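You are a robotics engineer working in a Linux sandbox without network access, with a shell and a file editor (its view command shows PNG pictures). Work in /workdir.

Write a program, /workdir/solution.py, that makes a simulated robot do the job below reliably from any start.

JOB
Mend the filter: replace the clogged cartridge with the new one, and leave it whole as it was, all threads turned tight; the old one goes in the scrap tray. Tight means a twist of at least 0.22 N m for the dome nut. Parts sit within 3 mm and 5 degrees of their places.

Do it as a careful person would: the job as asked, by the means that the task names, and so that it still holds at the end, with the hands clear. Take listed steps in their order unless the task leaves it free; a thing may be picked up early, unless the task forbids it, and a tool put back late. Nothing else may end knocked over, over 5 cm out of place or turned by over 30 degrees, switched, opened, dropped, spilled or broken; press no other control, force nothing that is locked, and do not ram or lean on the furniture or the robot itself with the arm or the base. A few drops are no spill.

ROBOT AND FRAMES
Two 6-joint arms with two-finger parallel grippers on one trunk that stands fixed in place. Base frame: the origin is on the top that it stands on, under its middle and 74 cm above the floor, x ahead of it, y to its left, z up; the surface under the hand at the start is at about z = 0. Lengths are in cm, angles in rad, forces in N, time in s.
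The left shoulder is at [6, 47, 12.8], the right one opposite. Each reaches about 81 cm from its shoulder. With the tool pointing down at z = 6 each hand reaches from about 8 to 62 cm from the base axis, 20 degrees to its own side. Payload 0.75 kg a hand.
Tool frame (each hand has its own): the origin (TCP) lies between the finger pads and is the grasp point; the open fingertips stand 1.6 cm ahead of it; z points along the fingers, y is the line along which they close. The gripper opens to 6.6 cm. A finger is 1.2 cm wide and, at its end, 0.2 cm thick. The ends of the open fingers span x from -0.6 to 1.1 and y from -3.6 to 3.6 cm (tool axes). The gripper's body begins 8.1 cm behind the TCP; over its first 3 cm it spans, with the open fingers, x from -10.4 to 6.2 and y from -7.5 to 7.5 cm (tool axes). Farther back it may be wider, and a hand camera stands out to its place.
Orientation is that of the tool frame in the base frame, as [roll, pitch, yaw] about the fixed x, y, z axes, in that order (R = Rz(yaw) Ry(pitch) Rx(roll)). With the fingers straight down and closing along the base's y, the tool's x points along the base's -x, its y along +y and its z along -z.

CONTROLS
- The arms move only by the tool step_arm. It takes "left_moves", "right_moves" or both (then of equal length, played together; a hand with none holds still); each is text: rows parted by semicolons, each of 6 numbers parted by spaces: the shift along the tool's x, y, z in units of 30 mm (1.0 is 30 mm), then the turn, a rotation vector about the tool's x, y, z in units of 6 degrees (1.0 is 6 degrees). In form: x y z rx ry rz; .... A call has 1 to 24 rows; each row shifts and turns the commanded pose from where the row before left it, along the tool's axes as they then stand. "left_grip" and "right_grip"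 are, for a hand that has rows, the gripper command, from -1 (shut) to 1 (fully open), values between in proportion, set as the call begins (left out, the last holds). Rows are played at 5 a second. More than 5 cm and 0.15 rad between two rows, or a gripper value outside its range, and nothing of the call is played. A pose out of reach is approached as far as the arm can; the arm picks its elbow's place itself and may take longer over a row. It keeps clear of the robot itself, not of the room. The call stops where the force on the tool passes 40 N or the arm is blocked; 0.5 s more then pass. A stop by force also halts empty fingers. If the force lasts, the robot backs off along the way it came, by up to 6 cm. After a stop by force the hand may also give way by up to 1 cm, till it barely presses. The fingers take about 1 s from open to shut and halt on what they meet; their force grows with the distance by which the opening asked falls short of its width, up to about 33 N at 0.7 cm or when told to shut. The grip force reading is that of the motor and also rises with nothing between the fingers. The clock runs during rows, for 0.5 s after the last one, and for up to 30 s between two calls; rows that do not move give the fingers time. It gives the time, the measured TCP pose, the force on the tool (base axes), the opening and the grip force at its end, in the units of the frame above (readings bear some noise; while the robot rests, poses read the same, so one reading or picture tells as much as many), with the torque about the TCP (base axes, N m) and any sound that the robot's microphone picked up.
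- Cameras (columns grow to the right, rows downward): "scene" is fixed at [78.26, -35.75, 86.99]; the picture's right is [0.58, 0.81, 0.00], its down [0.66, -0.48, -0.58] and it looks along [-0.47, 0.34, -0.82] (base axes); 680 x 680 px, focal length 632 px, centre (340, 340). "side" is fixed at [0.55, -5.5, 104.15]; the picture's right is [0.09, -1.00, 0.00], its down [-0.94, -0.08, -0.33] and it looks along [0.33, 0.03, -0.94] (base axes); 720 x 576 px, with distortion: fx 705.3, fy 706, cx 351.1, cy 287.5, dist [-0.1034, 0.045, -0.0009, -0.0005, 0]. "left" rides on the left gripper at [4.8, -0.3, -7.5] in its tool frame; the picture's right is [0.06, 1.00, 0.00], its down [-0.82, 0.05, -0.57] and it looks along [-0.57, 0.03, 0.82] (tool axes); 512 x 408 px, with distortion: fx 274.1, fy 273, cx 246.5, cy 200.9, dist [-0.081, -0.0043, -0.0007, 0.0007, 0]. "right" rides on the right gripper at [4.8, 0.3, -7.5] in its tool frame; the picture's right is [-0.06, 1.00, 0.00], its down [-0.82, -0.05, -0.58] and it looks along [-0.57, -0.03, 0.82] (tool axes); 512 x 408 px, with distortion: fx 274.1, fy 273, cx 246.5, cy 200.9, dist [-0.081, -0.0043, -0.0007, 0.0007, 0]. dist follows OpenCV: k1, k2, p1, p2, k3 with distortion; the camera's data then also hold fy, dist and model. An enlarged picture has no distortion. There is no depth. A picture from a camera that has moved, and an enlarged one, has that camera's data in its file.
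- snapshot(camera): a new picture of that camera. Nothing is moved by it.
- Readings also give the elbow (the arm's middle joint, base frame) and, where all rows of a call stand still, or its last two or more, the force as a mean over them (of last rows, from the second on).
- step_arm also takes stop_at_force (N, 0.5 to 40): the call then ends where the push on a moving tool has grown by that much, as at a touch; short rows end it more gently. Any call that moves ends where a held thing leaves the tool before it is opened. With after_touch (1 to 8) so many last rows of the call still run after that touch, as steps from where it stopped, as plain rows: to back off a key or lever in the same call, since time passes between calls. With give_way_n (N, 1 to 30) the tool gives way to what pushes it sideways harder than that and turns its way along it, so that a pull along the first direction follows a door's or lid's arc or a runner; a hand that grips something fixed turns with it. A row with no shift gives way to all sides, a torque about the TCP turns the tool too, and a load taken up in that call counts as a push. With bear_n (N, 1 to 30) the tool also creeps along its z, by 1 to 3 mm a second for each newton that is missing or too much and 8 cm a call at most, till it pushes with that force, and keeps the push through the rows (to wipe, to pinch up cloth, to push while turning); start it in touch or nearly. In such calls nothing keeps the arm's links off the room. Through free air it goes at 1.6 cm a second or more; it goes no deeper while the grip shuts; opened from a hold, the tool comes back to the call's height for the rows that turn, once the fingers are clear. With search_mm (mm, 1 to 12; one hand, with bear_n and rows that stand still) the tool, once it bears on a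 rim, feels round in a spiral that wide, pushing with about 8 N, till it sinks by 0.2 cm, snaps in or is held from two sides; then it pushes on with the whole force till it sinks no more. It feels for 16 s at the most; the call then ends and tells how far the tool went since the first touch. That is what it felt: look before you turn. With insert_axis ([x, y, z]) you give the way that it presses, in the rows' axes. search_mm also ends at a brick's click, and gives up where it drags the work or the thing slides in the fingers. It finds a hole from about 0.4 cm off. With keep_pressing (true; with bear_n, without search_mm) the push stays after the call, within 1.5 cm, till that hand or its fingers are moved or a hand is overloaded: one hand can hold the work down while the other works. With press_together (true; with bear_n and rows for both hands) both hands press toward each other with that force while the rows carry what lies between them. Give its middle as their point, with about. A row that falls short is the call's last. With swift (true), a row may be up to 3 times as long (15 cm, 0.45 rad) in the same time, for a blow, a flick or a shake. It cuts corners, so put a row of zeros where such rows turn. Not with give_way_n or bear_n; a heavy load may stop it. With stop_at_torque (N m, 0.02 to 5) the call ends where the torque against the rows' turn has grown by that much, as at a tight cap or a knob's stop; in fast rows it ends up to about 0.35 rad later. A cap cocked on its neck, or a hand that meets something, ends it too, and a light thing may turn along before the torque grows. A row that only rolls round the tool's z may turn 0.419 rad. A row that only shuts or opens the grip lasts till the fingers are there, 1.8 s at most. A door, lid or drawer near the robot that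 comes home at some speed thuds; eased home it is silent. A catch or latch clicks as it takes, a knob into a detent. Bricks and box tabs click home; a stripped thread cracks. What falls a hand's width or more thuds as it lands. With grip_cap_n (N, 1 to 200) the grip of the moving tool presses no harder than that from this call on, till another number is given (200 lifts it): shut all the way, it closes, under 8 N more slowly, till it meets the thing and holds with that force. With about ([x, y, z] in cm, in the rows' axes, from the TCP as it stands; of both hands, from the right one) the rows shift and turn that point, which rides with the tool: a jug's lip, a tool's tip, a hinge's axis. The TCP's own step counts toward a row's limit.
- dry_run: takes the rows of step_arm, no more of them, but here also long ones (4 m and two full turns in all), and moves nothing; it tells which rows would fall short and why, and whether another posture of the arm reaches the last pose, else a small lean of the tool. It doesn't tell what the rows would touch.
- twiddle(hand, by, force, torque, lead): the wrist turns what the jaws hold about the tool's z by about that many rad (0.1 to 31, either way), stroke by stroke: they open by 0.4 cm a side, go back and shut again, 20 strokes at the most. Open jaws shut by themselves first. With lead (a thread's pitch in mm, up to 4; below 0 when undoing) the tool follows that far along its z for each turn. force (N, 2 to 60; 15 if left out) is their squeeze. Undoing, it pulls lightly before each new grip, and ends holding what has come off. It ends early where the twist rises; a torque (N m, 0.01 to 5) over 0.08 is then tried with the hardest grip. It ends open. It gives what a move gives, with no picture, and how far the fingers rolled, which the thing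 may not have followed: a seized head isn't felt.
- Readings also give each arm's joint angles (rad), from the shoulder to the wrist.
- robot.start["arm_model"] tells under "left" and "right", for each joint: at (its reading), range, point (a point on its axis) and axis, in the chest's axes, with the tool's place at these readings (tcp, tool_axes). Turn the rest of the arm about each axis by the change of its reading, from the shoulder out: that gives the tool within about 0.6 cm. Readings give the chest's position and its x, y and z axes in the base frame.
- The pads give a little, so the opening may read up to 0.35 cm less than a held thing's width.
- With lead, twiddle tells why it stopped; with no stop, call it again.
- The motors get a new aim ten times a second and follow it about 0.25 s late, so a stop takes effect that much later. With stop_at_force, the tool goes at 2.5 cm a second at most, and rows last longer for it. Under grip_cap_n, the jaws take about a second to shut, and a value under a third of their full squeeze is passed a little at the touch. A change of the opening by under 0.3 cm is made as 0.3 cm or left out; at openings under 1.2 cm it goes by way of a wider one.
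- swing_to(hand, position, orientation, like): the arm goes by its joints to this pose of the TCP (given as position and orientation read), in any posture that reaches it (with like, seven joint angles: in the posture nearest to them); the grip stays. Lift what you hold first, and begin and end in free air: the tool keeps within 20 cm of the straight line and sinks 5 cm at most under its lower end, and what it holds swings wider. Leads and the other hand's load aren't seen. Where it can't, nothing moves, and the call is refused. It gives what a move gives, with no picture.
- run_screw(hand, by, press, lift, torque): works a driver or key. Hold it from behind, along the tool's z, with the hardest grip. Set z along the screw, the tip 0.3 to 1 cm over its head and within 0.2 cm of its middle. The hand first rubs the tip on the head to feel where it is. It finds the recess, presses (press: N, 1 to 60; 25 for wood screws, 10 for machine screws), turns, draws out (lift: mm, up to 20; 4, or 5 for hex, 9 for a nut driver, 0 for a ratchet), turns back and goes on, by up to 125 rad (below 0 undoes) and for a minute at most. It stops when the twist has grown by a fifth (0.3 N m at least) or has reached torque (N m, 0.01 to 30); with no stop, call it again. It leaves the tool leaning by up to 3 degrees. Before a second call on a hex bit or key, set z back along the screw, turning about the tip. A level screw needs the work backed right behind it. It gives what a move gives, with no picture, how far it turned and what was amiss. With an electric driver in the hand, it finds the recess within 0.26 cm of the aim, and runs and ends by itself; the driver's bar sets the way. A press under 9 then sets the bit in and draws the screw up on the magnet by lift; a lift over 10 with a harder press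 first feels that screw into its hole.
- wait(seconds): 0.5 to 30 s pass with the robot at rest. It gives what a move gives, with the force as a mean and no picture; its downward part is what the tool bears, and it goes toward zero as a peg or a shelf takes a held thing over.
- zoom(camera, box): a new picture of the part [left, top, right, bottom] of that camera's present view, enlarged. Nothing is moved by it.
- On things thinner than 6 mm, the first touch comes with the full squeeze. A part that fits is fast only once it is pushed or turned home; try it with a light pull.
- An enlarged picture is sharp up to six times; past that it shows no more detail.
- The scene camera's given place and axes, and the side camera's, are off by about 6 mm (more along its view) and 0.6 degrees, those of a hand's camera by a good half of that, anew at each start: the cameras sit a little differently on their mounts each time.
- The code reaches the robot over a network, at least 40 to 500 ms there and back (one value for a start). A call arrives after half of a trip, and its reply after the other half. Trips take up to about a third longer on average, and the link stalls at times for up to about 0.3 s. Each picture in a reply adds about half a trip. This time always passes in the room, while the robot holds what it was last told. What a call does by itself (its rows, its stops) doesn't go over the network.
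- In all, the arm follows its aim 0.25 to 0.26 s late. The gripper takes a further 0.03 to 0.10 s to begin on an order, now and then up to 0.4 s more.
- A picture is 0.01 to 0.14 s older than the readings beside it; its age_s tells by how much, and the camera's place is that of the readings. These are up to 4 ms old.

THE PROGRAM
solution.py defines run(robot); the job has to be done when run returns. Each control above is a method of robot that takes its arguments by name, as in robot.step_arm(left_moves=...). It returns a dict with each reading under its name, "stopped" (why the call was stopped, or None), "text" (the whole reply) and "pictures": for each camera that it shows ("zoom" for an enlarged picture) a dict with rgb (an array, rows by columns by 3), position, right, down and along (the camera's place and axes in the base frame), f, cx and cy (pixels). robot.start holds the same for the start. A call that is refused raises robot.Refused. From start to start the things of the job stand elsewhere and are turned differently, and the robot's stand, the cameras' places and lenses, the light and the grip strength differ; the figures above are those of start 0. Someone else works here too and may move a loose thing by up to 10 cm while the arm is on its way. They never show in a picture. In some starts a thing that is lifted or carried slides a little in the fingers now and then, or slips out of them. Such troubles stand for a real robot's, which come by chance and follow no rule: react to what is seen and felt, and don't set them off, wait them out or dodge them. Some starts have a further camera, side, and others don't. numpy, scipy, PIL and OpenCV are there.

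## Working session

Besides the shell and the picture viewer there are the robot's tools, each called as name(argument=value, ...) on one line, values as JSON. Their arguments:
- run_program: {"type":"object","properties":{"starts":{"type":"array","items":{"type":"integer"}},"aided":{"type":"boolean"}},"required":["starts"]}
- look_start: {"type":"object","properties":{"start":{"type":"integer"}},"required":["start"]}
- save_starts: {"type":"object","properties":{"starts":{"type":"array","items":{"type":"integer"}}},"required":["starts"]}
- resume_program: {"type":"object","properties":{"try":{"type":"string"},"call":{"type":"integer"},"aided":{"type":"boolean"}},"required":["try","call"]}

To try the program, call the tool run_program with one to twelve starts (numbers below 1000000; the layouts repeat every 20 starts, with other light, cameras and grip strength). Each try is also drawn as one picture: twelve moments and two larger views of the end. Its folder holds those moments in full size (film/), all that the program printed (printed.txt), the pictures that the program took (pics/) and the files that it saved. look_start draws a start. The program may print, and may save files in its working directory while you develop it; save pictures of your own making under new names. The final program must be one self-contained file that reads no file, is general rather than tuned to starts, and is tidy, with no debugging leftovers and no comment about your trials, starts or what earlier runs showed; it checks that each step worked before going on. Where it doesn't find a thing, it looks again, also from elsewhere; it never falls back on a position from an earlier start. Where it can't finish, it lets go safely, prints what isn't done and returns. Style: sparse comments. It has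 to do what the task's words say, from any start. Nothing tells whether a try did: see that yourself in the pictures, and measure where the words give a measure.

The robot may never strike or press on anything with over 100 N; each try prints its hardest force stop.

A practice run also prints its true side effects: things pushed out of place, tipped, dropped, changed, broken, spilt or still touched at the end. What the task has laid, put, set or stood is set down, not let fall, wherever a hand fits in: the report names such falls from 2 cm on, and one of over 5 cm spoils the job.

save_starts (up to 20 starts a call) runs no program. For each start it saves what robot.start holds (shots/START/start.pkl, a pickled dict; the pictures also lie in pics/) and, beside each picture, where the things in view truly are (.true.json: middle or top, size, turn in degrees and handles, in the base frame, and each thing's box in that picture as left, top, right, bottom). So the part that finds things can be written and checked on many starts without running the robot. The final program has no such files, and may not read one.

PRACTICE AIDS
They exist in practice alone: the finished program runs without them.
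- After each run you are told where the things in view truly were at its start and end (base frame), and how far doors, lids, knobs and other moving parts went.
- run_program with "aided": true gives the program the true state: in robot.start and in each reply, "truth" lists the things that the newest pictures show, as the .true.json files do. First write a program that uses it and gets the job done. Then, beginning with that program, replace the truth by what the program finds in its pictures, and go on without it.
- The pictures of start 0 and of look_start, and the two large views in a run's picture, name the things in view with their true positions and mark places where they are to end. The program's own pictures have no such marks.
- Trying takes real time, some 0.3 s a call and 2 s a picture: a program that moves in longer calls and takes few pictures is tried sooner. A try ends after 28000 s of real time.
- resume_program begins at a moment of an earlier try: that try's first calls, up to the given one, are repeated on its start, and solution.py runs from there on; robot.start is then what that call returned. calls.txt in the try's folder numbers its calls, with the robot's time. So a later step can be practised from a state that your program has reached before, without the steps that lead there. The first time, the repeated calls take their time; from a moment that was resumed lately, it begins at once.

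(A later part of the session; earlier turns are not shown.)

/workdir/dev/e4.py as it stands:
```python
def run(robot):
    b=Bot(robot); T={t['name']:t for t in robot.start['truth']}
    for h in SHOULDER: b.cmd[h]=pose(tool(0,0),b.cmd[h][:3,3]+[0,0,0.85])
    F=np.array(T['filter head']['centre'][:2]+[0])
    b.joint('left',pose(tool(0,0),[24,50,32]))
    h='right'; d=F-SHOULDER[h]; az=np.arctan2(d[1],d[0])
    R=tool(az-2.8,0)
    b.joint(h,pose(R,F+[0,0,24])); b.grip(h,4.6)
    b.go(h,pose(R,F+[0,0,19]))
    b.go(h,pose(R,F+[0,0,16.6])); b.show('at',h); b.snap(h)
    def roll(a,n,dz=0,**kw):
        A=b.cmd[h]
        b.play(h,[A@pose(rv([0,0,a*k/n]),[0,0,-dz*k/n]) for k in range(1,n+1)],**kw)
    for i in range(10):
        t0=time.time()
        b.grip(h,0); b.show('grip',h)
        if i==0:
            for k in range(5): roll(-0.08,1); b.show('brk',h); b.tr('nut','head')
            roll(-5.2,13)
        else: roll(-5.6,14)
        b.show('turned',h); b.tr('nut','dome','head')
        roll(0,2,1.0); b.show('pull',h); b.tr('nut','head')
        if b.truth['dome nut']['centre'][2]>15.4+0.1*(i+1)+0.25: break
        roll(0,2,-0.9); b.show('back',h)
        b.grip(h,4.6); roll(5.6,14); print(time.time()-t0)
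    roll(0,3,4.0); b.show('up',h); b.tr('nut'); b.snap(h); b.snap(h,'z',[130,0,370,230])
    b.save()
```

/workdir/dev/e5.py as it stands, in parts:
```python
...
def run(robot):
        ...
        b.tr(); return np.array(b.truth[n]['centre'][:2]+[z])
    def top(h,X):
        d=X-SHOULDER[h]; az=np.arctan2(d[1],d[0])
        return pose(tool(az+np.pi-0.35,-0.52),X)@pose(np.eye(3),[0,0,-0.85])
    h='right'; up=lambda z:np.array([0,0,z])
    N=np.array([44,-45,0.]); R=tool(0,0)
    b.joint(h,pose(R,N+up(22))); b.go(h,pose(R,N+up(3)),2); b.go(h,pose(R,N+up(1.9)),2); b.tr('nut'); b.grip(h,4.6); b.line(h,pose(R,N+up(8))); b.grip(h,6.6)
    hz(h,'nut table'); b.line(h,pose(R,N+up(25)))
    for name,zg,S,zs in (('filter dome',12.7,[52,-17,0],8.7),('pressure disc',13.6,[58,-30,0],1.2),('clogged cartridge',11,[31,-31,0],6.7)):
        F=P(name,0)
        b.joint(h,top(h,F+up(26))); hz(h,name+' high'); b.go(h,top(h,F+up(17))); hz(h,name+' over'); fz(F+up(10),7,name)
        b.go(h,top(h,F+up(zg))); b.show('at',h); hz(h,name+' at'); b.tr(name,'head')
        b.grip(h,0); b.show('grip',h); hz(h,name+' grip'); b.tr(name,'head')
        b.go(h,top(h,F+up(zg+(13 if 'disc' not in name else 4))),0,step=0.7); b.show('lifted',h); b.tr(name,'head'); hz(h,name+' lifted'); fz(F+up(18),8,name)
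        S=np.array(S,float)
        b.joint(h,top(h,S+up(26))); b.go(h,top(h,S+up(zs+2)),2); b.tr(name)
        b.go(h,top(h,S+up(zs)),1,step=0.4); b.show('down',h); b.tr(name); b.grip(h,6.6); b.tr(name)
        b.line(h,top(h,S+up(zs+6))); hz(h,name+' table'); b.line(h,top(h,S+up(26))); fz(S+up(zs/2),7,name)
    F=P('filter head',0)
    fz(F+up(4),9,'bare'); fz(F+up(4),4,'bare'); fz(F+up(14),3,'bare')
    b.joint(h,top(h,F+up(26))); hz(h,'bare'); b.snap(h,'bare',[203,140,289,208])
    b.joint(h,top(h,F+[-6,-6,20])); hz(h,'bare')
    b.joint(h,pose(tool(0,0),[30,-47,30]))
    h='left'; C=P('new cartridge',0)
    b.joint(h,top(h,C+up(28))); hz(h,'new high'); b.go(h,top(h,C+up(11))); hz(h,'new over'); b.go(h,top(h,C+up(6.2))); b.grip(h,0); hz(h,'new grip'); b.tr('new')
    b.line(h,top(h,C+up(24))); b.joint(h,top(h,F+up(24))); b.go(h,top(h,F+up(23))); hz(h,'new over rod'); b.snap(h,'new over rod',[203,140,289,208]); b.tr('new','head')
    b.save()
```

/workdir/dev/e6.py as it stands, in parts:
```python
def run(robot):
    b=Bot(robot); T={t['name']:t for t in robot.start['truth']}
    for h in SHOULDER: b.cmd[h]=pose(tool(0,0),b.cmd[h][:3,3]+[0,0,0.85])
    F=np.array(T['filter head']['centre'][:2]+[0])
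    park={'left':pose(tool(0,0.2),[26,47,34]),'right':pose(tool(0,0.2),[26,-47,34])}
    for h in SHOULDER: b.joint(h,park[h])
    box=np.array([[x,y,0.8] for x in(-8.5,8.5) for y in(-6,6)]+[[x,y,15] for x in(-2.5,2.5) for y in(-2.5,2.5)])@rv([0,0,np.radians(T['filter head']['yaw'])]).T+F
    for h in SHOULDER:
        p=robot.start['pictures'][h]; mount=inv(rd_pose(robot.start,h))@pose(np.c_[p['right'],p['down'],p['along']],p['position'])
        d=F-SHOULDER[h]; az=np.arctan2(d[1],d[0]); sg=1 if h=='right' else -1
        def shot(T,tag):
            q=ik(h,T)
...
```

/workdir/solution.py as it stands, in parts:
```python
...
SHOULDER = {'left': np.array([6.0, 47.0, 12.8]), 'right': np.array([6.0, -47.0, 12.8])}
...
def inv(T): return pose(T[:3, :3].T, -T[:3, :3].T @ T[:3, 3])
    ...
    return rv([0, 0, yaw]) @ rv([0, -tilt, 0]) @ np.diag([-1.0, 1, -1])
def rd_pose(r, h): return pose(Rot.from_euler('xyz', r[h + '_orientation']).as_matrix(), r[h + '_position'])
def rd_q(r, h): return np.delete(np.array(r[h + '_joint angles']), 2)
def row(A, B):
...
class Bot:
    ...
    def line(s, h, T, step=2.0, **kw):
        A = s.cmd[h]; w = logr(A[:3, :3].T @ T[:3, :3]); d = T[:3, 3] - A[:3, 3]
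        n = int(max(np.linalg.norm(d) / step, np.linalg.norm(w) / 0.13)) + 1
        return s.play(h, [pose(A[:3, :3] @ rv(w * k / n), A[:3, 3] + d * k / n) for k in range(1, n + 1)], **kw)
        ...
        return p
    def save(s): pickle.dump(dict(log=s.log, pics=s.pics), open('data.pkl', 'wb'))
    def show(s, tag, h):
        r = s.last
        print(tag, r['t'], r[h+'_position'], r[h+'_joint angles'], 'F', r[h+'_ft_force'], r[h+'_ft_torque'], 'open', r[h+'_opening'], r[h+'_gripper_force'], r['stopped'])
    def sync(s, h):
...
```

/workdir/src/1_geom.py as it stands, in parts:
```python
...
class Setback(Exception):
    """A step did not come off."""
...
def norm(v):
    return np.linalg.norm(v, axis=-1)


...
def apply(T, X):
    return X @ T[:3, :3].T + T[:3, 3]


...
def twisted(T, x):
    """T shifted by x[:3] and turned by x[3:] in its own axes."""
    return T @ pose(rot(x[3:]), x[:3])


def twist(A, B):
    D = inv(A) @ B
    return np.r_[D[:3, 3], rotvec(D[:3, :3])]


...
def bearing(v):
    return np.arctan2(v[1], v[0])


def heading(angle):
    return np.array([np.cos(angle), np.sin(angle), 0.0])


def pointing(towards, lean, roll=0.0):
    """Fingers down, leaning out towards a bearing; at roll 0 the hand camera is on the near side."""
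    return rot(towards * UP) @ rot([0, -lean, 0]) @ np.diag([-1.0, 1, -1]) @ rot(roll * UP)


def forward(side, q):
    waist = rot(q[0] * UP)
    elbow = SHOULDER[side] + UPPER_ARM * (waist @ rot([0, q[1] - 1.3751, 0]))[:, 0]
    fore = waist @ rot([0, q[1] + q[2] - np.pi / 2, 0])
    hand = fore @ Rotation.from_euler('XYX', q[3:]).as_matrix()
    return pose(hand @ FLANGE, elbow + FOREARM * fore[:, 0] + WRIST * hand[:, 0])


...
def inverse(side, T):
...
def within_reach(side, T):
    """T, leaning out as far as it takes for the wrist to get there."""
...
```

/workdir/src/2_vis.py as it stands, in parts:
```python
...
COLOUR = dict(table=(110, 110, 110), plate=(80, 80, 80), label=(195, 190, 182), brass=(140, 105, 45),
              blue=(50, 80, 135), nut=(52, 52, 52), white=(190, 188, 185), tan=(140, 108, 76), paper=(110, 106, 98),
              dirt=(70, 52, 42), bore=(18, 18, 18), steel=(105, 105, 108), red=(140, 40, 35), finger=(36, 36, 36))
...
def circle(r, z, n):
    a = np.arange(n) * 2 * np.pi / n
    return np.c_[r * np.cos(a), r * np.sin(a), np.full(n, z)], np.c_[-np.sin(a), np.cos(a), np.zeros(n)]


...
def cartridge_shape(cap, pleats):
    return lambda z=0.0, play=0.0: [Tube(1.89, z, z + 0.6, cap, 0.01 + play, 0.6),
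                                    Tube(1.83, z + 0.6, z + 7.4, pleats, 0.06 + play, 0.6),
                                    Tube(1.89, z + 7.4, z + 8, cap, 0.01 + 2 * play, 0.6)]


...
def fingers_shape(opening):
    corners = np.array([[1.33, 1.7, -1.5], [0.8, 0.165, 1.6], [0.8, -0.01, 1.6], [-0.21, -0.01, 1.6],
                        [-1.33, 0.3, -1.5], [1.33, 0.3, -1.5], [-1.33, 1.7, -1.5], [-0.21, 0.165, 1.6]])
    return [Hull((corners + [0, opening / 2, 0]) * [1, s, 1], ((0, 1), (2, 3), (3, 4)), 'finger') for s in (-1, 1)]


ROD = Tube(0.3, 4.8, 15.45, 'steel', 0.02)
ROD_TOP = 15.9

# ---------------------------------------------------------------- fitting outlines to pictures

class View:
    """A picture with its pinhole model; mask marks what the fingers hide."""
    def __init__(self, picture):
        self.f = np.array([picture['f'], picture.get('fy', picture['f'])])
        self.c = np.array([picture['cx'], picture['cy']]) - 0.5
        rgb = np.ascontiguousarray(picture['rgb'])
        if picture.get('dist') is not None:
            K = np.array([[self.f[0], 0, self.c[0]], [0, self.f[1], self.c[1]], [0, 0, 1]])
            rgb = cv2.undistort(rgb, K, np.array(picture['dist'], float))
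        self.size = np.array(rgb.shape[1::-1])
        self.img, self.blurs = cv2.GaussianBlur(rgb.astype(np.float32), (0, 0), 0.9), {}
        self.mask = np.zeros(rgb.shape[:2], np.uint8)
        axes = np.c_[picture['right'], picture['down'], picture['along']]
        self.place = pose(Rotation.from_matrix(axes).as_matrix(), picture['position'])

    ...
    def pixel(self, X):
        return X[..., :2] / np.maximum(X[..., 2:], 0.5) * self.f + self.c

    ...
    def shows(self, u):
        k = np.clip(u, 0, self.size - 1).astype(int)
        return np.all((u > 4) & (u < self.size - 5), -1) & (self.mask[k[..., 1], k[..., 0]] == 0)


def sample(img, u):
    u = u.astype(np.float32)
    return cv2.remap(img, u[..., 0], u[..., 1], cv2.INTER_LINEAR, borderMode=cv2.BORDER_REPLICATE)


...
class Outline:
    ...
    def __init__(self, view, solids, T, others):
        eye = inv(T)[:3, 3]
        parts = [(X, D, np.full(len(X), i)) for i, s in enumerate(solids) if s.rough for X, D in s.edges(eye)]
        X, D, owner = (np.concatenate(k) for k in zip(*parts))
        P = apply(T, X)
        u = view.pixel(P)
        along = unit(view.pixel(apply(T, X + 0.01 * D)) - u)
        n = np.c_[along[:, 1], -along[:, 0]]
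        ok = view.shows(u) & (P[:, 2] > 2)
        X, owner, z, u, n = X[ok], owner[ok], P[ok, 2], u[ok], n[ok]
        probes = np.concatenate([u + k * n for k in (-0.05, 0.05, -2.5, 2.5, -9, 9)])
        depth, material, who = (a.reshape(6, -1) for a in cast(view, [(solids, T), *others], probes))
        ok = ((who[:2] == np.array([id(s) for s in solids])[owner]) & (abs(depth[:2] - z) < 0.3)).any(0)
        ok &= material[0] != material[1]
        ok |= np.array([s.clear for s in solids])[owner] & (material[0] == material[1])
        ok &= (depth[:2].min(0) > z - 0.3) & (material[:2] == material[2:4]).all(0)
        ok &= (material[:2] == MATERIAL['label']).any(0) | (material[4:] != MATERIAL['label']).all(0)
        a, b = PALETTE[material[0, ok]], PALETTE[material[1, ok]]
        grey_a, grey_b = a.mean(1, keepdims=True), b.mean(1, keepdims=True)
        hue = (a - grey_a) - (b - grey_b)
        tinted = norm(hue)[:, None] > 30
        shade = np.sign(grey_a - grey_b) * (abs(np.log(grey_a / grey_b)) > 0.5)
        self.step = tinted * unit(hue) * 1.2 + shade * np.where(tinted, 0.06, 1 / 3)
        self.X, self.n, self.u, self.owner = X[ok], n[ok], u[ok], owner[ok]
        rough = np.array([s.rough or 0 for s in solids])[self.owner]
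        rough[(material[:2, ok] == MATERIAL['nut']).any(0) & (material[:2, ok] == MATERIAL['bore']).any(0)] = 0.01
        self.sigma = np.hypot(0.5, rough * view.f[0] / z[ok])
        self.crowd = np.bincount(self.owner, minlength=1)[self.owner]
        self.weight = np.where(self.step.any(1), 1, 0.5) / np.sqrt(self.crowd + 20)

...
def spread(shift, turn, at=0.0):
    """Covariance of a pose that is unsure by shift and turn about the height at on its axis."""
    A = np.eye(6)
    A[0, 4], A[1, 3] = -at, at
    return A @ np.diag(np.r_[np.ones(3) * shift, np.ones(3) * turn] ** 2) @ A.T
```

```bash
cd /workdir/src && python3 - <<'E'
s=open('2_vis.py').read()
a=s.index("        self.f = np.array([picture['f']"); b=s.index("        self.size = np.array(rgb")
s=s[:a]+"""        rgb, self.f, self.c = picture['rgb'], picture['f'], np.array([picture['cx'], picture['cy']]) - 0.5
"""+s[b:]
s=s.replace("view.f[0]","view.f")
s+='''def from_above(view, eye, img, z):
    """img as it lies on the level z, over GRID, and which cells of it the view shows."""
    P = apply(inv(eye), GRID + z * UP)
    u = view.pixel(P)
    return sample(img, u), view.shows(u) & (P[..., 2] > 2)


def tones(view, eye, z):
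    """Log colour on the level z, relative to that of the table."""
    img, shown = from_above(view, eye, np.log(view.img + 8), z)
    middle = shown & (norm(GRID - [25, -10, 0]) < 35)
    return img - (np.median(img[middle], 0) if middle.any() else 0), shown


def likely_places(view, eye, colour, z, length, width, hole, count):
    """Poses at which a patch of that colour stands out: a ring or disc if length is None, else a bar."""
    img, shown = tones(view, eye, z)
    tone = np.log(np.add(COLOUR[colour], 8) / 118)
    tone -= tone.mean() * (np.ptp(tone) > 0.3)
    likeness = (np.clip(img @ tone / (tone @ tone), -0.3, 1) * shown).astype(np.float32)
    n = int(1.5 * (length or width) / CELL) + 2
    x, y = np.mgrid[-n:n + 1, -n:n + 1] * CELL
    yaws, scores = np.arange(12 if length else 1) * np.pi / 12, []
    for yaw in yaws:
        a, b = x * np.cos(yaw) + y * np.sin(yaw), y * np.cos(yaw) - x * np.sin(yaw)
        beyond = np.maximum(abs(a) - length, abs(b) - width) if length else np.hypot(a, b) - width
        core = np.hypot(a, b) < hole
        inside, around = (beyond < 0) & ~core, (beyond > 0.2) & (beyond < 1.2)
        kernel = (1 + core.any() / 2) * inside / inside.sum() - around / around.sum() - core / (2 * core.sum() + 1e-9)
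        scores.append(cv2.filter2D(likeness, -1, kernel.astype(np.float32)))
    score = np.max(scores, 0)
    peaks = np.argwhere((score == cv2.dilate(score, np.ones((17, 17)))) & (score > 0.12))
    peaks = sorted(map(tuple, peaks), key=lambda k: -score[k])[:count]
    return [pose(rot(yaws[np.argmax(scores, 0)[k]] * UP), GRID[k]) for k in peaks]


'''
s=s.replace('''# ---------------------------------------------------------------- fitting outlines to pictures

''','''# ---------------------------------------------------------------- finding shapes in pictures

CELL = 0.25
GRID = np.stack(np.meshgrid(np.arange(-5, 70, CELL), np.arange(-62, 62, CELL), 0.0, indexing='ij'), -1)[:, :, 0]


''')
open('2_vis.py','w').write(s)
E
cat > 3_arm.py <<'E'
# ---------------------------------------------------------------- what is known of things, cameras and arms

class Estimate:
    """Joint Gaussian over blocks of unknowns, each filed under a key."""

    def __init__(self):
        self.x, self.P, self.slots = np.zeros(0), np.zeros((0, 0)), {}

    def __getitem__(self, key):
        return self.x[self.slots[key]]

    def loosen(self, key, cov, keep=1.0):
        if key not in self.slots:
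            self.slots[key] = len(self.x) + np.arange(len(cov))
            self.x, self.P = np.pad(self.x, (0, len(cov))), np.pad(self.P, (0, len(cov)))
        k = self.slots[key]
        self.x[k] *= keep
        self.P[k] *= keep
        self.P[:, k] *= keep
        self.P[np.ix_(k, k)] += cov

    def slope(self, predict):
        T, J = predict(), np.zeros((6, len(self.x)))
        for i in range(len(self.x)):
            self.x[i] += 1e-5
            J[:, i] = twist(T, predict()) / 1e-5
            self.x[i] -= 1e-5
        return T, J

    def expect(self, predict):
        T, J = self.slope(predict)
        return T, J @ self.P @ J.T

    def update(self, predict, fit):
        before = self.x.copy()
        for _ in range(2):
            T, J = self.slope(predict)
            gain = self.P @ J.T @ np.linalg.solve(np.eye(6) + fit.info @ J @ self.P @ J.T, fit.info)
            self.x = before + gain @ (twist(T, fit.T) + J @ (self.x - before))
        self.P -= gain @ J @ self.P
        self.P = (self.P + self.P.T) / 2


class Thing:
    """Its origin is the middle of its foot; base is what carries it: an arm, the head, or None for the table."""

    def __init__(self, known, name, shape, radius, height, patch, seat=0.0, hold=0.0):
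        self.known, self.name, self.shape, self.radius, self.height = known, name, shape, radius, height
        self.patch, self.seat, self.hold = patch, seat, hold
        self.base, self.place = None, None

    def put(self, place, cov, base=None):
        self.place, self.base = place, base
        self.known.loosen(self, cov, keep=0.0)

    def local(self):
        return twisted(self.place, self.known[self])

    def pose(self):
        return self.base.pose() @ self.local() if self.base else self.local()

    def at(self, height=0.0):
        return apply(self.pose(), height * UP)


class Camera:
    def __init__(self, robot, known, name):
        self.robot, self.known, self.name = robot, known, name
        self.lens = View((robot.start['pictures'].get(name) or robot.snapshot(camera=name)['pictures'][name]))
        self.mount = self.lens.place
        known.loosen((self, 'mount'), spread([0.6, 0.6, 1.2], 0.012))

    def eye(self):
        return twisted(self.mount, self.known[self, 'mount'])

    def picture(self, points):
        """An enlarged picture of the part of the view that holds these points."""
        size = self.lens.size
        u = np.clip(self.lens.pixel(apply(inv(self.eye()), points)), 0, size)
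        half = size / 2 * np.clip((np.ptp(u, axis=0) / size).max(), 0.18, 1)
        centre = np.clip((u.min(0) + u.max(0)) / 2, half, size - half)
        reply = self.robot.zoom(camera=self.name, box=[int(v) for v in np.r_[centre - half, centre + half]])
        return View(reply['pictures']['zoom'])


class Arm(Camera):
    SAG = np.array([0, -0.014, -0.004, 0, 0, 0])
    FRICTION = np.array([0.0015, 0.010, 0.005, 0.0015, 0.002, 0.002])
    TRIM = np.array([0.025, 0.035, 0.06, 0.05, 0.05, 0.05])
    DRIFT = spread(0.06, 0.003)

    def __init__(self, robot, known, name, readings):
        super().__init__(robot, known, name)
        self.readings, self.load = readings, None
        self.mount = inv(self.read_pose()) @ self.lens.place
        self.goal, self.trim, self.slack = self.joints(), self.SAG.copy(), np.zeros(6)
        self.sent = self.goal + self.trim
        known.loosen((self, 'mount'), spread([0.28, 0.28, 0.55], 0.005), keep=0.0)
        known.loosen((self, 'joints'), np.diag([0.013, 0.013, 0.008, 0.035, 0.025, 0.028]) ** 2)
        known.loosen((self, 'stand'), np.diag([0.45, 0.35, 0.3]) ** 2)
        known.loosen((self, 'drift'), self.DRIFT)

    def read(self, what):
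        return np.array(self.readings[f'{self.name}_{what}'], float)

    def joints(self):
        return np.delete(self.read('joint angles'), 2) * JOINT_SIGN[self.name]

    def read_pose(self):
        return pose(Rotation.from_euler('xyz', self.read('orientation')).as_matrix(), self.read('position'))

    def model(self, q):
        """The true pose of the tool at these joint readings."""
        T, drift = forward(self.name, q + self.known[self, 'joints']), self.known[self, 'drift']
        return pose(rot(drift[3:]) @ T[:3, :3], T[:3, 3] + self.known[self, 'stand'] + drift[:3])

    def solve(self, T):
        drift = self.known[self, 'drift']
        T = pose(rot(-drift[3:]) @ T[:3, :3], T[:3, 3] - self.known[self, 'stand'] - drift[:3])
        return inverse(self.name, within_reach(self.name, T)) - self.known[self, 'joints']

    def pose(self):
        q = self.joints()
        return self.model(q) @ inv(forward(self.name, q)) @ self.read_pose()

    def eye(self):
        return self.pose() @ super().eye()

    def picture(self, points):
        view, half = super().picture(points), self.read('opening') / 2
        finger = np.array([[x, half + y, z] for z, xs, ys in ((1.75, (-0.35, 0.95), (-0.12, 0.3)),
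                                                              (-4.5, (-2.6, 2.0), (0.3, 3.4))) for x in xs for y in ys])
        for s in (-1, 1):
            u = view.pixel(apply(inv(super().eye()), finger * [1, s, 1]))
            cv2.fillConvexPoly(view.mask, cv2.convexHull(u.astype(np.int32)), 1)
        return view

    def send(self, qs, **options):
        """Play commanded joint angles as rows; tells why if the robot stops short."""
        for first in range(0, len(qs), 24):
            poses = [forward(self.name, q) for q in [self.sent, *qs[first:first + 24]]]
            rows = [twist(a, b) / np.repeat([3, np.radians(6)], 3) for a, b in zip(poses, poses[1:])]
            options[self.name + '_moves'] = ';'.join(' '.join(f'{v:.5f}' for v in row) for row in rows)
            self.readings.update(self.robot.step_arm(**options))
            self.sent = qs[first:first + 24][-1]
            if self.readings['stopped']:
                self.goal, self.trim, self.slack = self.joints(), self.SAG.copy(), np.zeros(6)
                self.sent = self.goal + self.trim
                return self.readings['stopped']

    def follow(self, path):
        qs = [self.sent]
        for q in path:
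            self.slack, self.goal = np.clip(self.slack + (q - self.goal) / 0.003, -1, 1), q
            last, aim = qs[-1], q + self.trim + self.FRICTION * self.slack
            step = twist(forward(self.name, last), forward(self.name, aim))
            n = int(max(norm(step[:3]) / 4.5, norm(step[3:]) / 0.14)) + 1
            qs += [last + (aim - last) * (k + 1) / n for k in range(n)]
        why = self.send(qs[1:])
        if why:
            raise Setback(f'the {self.name} arm was stopped: {why}')

    def move(self, T, pace=3.0):
        """Along a straight line, by at most about pace cm a row, easing in and out."""
        q0, q1 = self.goal, self.solve(T)
        A, B = self.model(q0), self.model(q1)
        turn = twist(A, B)[3:]
        wide = max(norm(turn), abs(q1[5] - q0[5]) - 1) > 0.5
        n = int(1.5 * max(norm(B[:3, 3] - A[:3, 3]) / pace, (abs(q1 - q0).max() if wide else norm(turn)) / 0.19)) + 1
        path = []
        for s in (1 - np.cos(np.pi * np.arange(1, n) / n)) / 2:
            R = self.model(q0 + s * (q1 - q0))[:3, :3] if wide else A[:3, :3] @ rot(s * turn)
            path.append(self.solve(pose(R, A[:3, 3] + s * (B[:3, 3] - A[:3, 3]))))
        self.follow(path + [q1, q1])

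    def miss(self, T):
        """How far the tool is from T, in cm, with height counted half and a degree as a millimetre."""
        T, now = self.model(self.solve(T)), self.pose()
        return max(norm((T[:3, 3] - now[:3, 3]) * [1, 1, 0.5]), 5.7 * norm(twist(now, T)[3:5]))

    def settle(self, T, within=0.08, pace=3.0, tries=5):
        """Move to T, then work off what sag and friction leave."""
        if self.miss(T) > within:
            self.move(T, pace)
        for _ in range(tries):
            if self.miss(T) <= within:
                break
            error = self.goal - self.joints()
            error *= abs(error) > 0.0009
            self.trim = np.clip(self.trim + 0.7 * error, self.SAG - self.TRIM, self.SAG + self.TRIM)
            self.slack = np.clip(self.slack + error / 0.003, -1, 1)
            self.follow([self.goal] * 2)

    def grip(self, opening, force=200):
        options = {self.name + '_grip': float(np.clip(opening / 3.3 - 1, -1, 1)), 'grip_cap_n': force}
        self.send([self.sent], **options)
        return float(self.read('opening'))

    def roll(self, to, pace=0.4, **options):
        """Turn the last joint alone."""
        by = (to - self.goal[5]) * np.eye(6)[5]
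        n = int(abs(by[5]) / pace - 1e-6) + 1
        self.goal = self.goal + by
        return self.send([self.sent + by * (k + 1) / n for k in range(n)], **options)


E
cat > 4_job.py <<'E'
# ---------------------------------------------------------------- the job

ON_TABLE = spread([1.5, 1.5, 0.01], [0.001, 0.001, 0.2])
TABLE_CORNERS = np.array([[x, y, z] for x in (5, 60) for y in (-48, 48) for z in (0, 16)], float)


class Job:
    def __init__(self, robot):
        self.known, self.readings = Estimate(), dict(robot.start)
        self.left, self.right = self.arms = [Arm(robot, self.known, side, self.readings) for side in SHOULDER]
        self.fixed = [Camera(robot, self.known, name) for name in ('side', 'scene') if name in robot.start['pictures']]
        self.things = [Thing(self.known, *data) for data in (
            ('filter head', head_shape, 10.4, ROD_TOP, ('brass', 2.6, 7.8, 1.1, 0)),
            ('scrap tray', tray_shape, 9.0, 3.5, ('red', 2.5, 6.7, 6.7, 0)),
            ('clogged cartridge', cartridge_shape('tan', 'dirt'), 1.9, 8.0, ('tan', 8, None, 1.9, 0.55), 4.8, 6.2),
            ('new cartridge', cartridge_shape('white', 'paper'), 1.9, 8.0, ('white', 8, None, 1.9, 0.55), 4.8, 6.2),
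            ('pressure disc', disc_shape, 2.35, 1.2, ('blue', 1, None, 2.35, 0), 12.8, 1.05),
            ('dome', dome_shape, 2.8, 10.7, ('blue', 0.5, None, 3.1, 2.3), 4.0, 8.7),
            ('dome nut', nut_shape, 1.7, 1.5, ('nut', 1.2, None, 1.7, 0), 14.7, 1.1))]
        self.head, self.tray, self.old, self.new, self.disc, self.dome, self.nut = self.things
        for part in (self.old, self.disc, self.dome, self.nut):
            self.mount(part)

    def mount(self, part):
        part.put(pose(p=part.seat * UP), spread([0.1, 0.1, 0.3], [0.01, 0.01, 0.001]), self.head)

    # ------------------------------------------------------------ looking

    def solids(self, thing, whole=False):
        if thing is not self.head:
            return thing.shape()
        parts = [s for part in self.things if whole and part.base is thing for s in part.shape(part.seat, 0.06)]
        return thing.shape() + parts + [ROD] * (self.nut.base is not thing)

    def measure(self, camera, view, thing, stray=0.25, share=0.62):
        """Fit the thing to the view; if the picture bears it out, take that in."""
        def predict():
            return inv(camera.eye()) @ thing.pose()
        held = thing.base in self.arms
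        lean = 0.2 * stray if held else 0.002
        wander = spread(np.array([1, 1, 1 if thing.base else 0.05]) * stray,
                        [lean, lean, 0.1 * stray if thing.patch[2] else 0.001], thing.hold)
        guess, cov = self.known.expect(predict)
        others = [(self.solids(t), inv(camera.eye()) @ t.pose()) for t in self.things
                  if thing not in (t, t.base) and t.place is not None and (t.base is not self.head or self.head.place is not None)]
        fit = best_fit(view, self.solids(thing, True), guess, 2 * cov + wander, others)
        self.last_fit = fit
        if fit.share < share or fit.count < 35:
            return False
        surprise = twist(guess, fit.T)
        if surprise @ np.linalg.solve(np.eye(6) + fit.info @ cov, fit.info @ surprise) > 30:
            self.known.loosen(thing, 4 * wander)
        self.known.update(predict, fit)
        return True

    def picture(self, camera, things, margin=1.0):
        rims = [apply(t.pose(), circle(t.radius * (0.3 if t is self.head and z else 1) + margin, z, 12)[0])
                for t in things for z in (0, t.height)]
        return camera.picture(np.concatenate(rims))

    def look(self, camera, *things):
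        view = self.picture(camera, things)
        return [self.measure(camera, view, t) or self.measure(camera, view, t, 0.9, 0.7) for t in things]

    def calibrate(self, arm):
        """Find the hand camera's place on its mount from the fingertips."""
        def predict():
            return inv(arm.eye()) @ arm.pose()
        view = arm.picture(apply(arm.pose(), np.array([[0, -5.5, 0.5], [0, 5.5, 0.5]])))
        view.mask[:] = 0
        fit = best_fit(view, fingers_shape(arm.read('opening')), *self.known.expect(predict))
        self.last_fit = fit
        if fit.share > 0.75:
            self.known.update(predict, fit)
        return fit.share > 0.75

    def spot(self, camera, view, thing):
        """Look for the thing anywhere in the view, and make sure of it in an enlarged picture."""
        for place in likely_places(view, camera.eye(), *thing.patch, 3):
            close = None
            for turn in (0, np.pi)[:1 + (thing is self.head)]:
                thing.put(place @ pose(rot(turn * UP)), ON_TABLE * 4)
                close = close or self.picture(camera, [thing], 2.5)
                if self.measure(camera, close, thing, share=0.75):
                    return True
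        thing.place = None
        return False

    # ------------------------------------------------------------ moving about

    def stance(self, arm, X, lean):
        """The tool leaning out towards X with its camera on top; turned aside to spare the wrist's stop."""
        return pointing(bearing(X - SHOULDER[arm.name]) + 0.35 * np.sign(SHOULDER[arm.name][1]), lean, np.pi)

    def watch(self, arm, inwards):
        X = SHOULDER[arm.name] + 26 * heading(-inwards * np.sign(SHOULDER[arm.name][1])) + 23 * UP
        arm.move(pose(self.stance(arm, X, 0.8), X))


E
cd .. && cat > dev/hook.py <<'E'
import pickle, time, os
np.set_printoptions(precision=2, suppress=True, linewidth=200)
VIEWS = []; FITS = []; TRUTH = {}
_picture = Camera.picture
def picture(self, points):
    zoom = self.robot.zoom; got = {}
    class R:
        def zoom(s, **kw):
            got.update(zoom(**kw)); return got
    real, self.robot = self.robot, R()
    try: v = _picture(self, points)
    finally: self.robot = real
    v.index = len(VIEWS); v.cam = self.name
    TRUTH.clear(); TRUTH.update({t['name']: t for t in got.get('truth') or []})
    if not VIEWS: print(list(got))
    VIEWS.append(dict(cam=self.name, pic=got['pictures']['zoom'], eye=self.eye(), truth=dict(TRUTH), mask=v.mask))
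    return v
Camera.picture = picture
_best_fit = best_fit
def best_fit(view, solids, guess, cov, others=()):
    f = _best_fit(view, solids, guess, cov, others)
    FITS.append(dict(view=view.index, guess=guess, cov=cov, T=f.T, share=f.share, count=f.count, name='fingers',
                     u=view.pixel(apply(f.T, f.line.X)) if f.line else np.zeros((0, 2)), good=f.good if f.line else []))
    return f
_measure = Job.measure
def measure(self, camera, view, thing, *a, **k):
    before = thing.pose(); rel = inv(camera.eye()) @ before
    ok = _measure(self, camera, view, thing, *a, **k); f = FITS[-1]; f['name'] = thing.name; f['ok'] = ok
    f['state'] = {t.name: (getattr(t.base, 'name', None), inv(camera.eye()) @ t.pose()) for t in self.things if t.place is not None and (t.base is not self.head or self.head.place is not None)}
    t = TRUTH.get({'dome': 'filter dome'}.get(thing.name, thing.name)); P = thing.pose()
    top = thing.height * UP; jump = P[:3, :3] @ (apply(inv(rel) @ inv(camera.eye()) @ P, top) - top)
    print('  t%.0f v%d f%d %s %s %s %.2f/%d jump %s at %s tilt %.1f' % (self.readings['t'], view.index, len(FITS) - 1, camera.name, thing.name, 'ok' if ok else 'NO', f['share'], f['count'], jump, thing.at(thing.height / 2), np.degrees(np.arccos(min(1, P[2, 2])))),
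          ('true %s %s' % (t['centre'], t['tilt'])) if t else '')
    return ok
Job.measure = measure
_settle = Arm.settle
def settle(self, T, *a, **k):
    t = self.readings['t']; n = CALLS[0]; _settle(self, T, *a, **k); G = self.model(self.solve(T))
    print('  settle', self.name, T[:3, 3], 'calls', CALLS[0] - n, 'err', self.pose()[:3, 3] - G[:3, 3], 'deg', np.degrees(twist(G, self.pose())[3:]).round(1), 'F', self.read('ft_force').round(0))
Arm.settle = settle
CALLS = [0]; _send = Arm.send
def send(self, *a, **k):
    CALLS[0] += 1; r = _send(self, *a, **k)
    if r: print('  STOPPED', r, '|', self.readings['text'][:300].replace('\n', ' '))
    if self.readings.get('sound'): print('  SOUND', self.readings.pop('sound'))
    return r
Arm.send = send
def dump():
    pickle.dump(dict(views=VIEWS, fits=FITS), open('data.pkl', 'wb'))
E
cat > dev/t1.py <<'E'
def run(robot):
    j = Job(robot)
    try:
        for arm in j.arms: j.watch(arm, 0.4)
        for c in j.fixed: c.picture(TABLE_CORNERS)
        for arm in j.arms:
            for a in (0.4, 0.9, 1.4):
                j.watch(arm, a)
                if a == 0.9: print('cal', j.calibrate(arm), FITS[-1]['share'], j.known[arm, 'mount'])
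                v = arm.picture(TABLE_CORNERS)
                if a == 0.9:
                    for t in (j.head, j.tray, j.new): print(arm.name, t.name, j.spot(arm, v, t))
            j.watch(arm, 0.4)
    finally: dump()
E
cat > build.sh <<'E'
#!/bin/bash
cd /workdir; cat src/[1-9]*.py "$@" > solution.py; python3 -m py_compile solution.py && wc -l solution.py
E
chmod +x build.sh; ./build.sh dev/hook.py dev/t1.py
python3 - <<'E'
exec(open('/workdir/solution.py').read())
for side,sg in (('left',1),('right',-1)):
  for a in (0.4,1.4):
    X = SHOULDER[side] + 26 * heading(-a*sg) + 23 * UP
    T=pose(pointing(-a*sg+0.35*sg,0.8,np.pi),X); q=inverse(side,T); print(q,np.abs(forward(side,q)-T).max())
T=pose(pointing(1,0,-2.8),SHOULDER['right']+58*heading(1)+4*UP); print(within_reach('right',T)[:3,2],inverse('right',within_reach('right',T)))
E
```

```text
832 solution.py
[-0.77 -0.7   1.93  0.52  1.3   2.44] 1.4210854715202004e-14
[-1.77 -0.7   1.93  0.52  1.3   2.44] 1.4210854715202004e-14
[ 0.77 -0.7   1.93 -0.52  1.3  -2.44] 7.105427357601002e-15
[ 1.77 -0.7   1.93 -0.52  1.3  -2.44] 1.4210854715202004e-14
[ 0.08  0.13 -0.99] [ 1.    0.81  0.51 -0.    1.66 -2.8 ]
```

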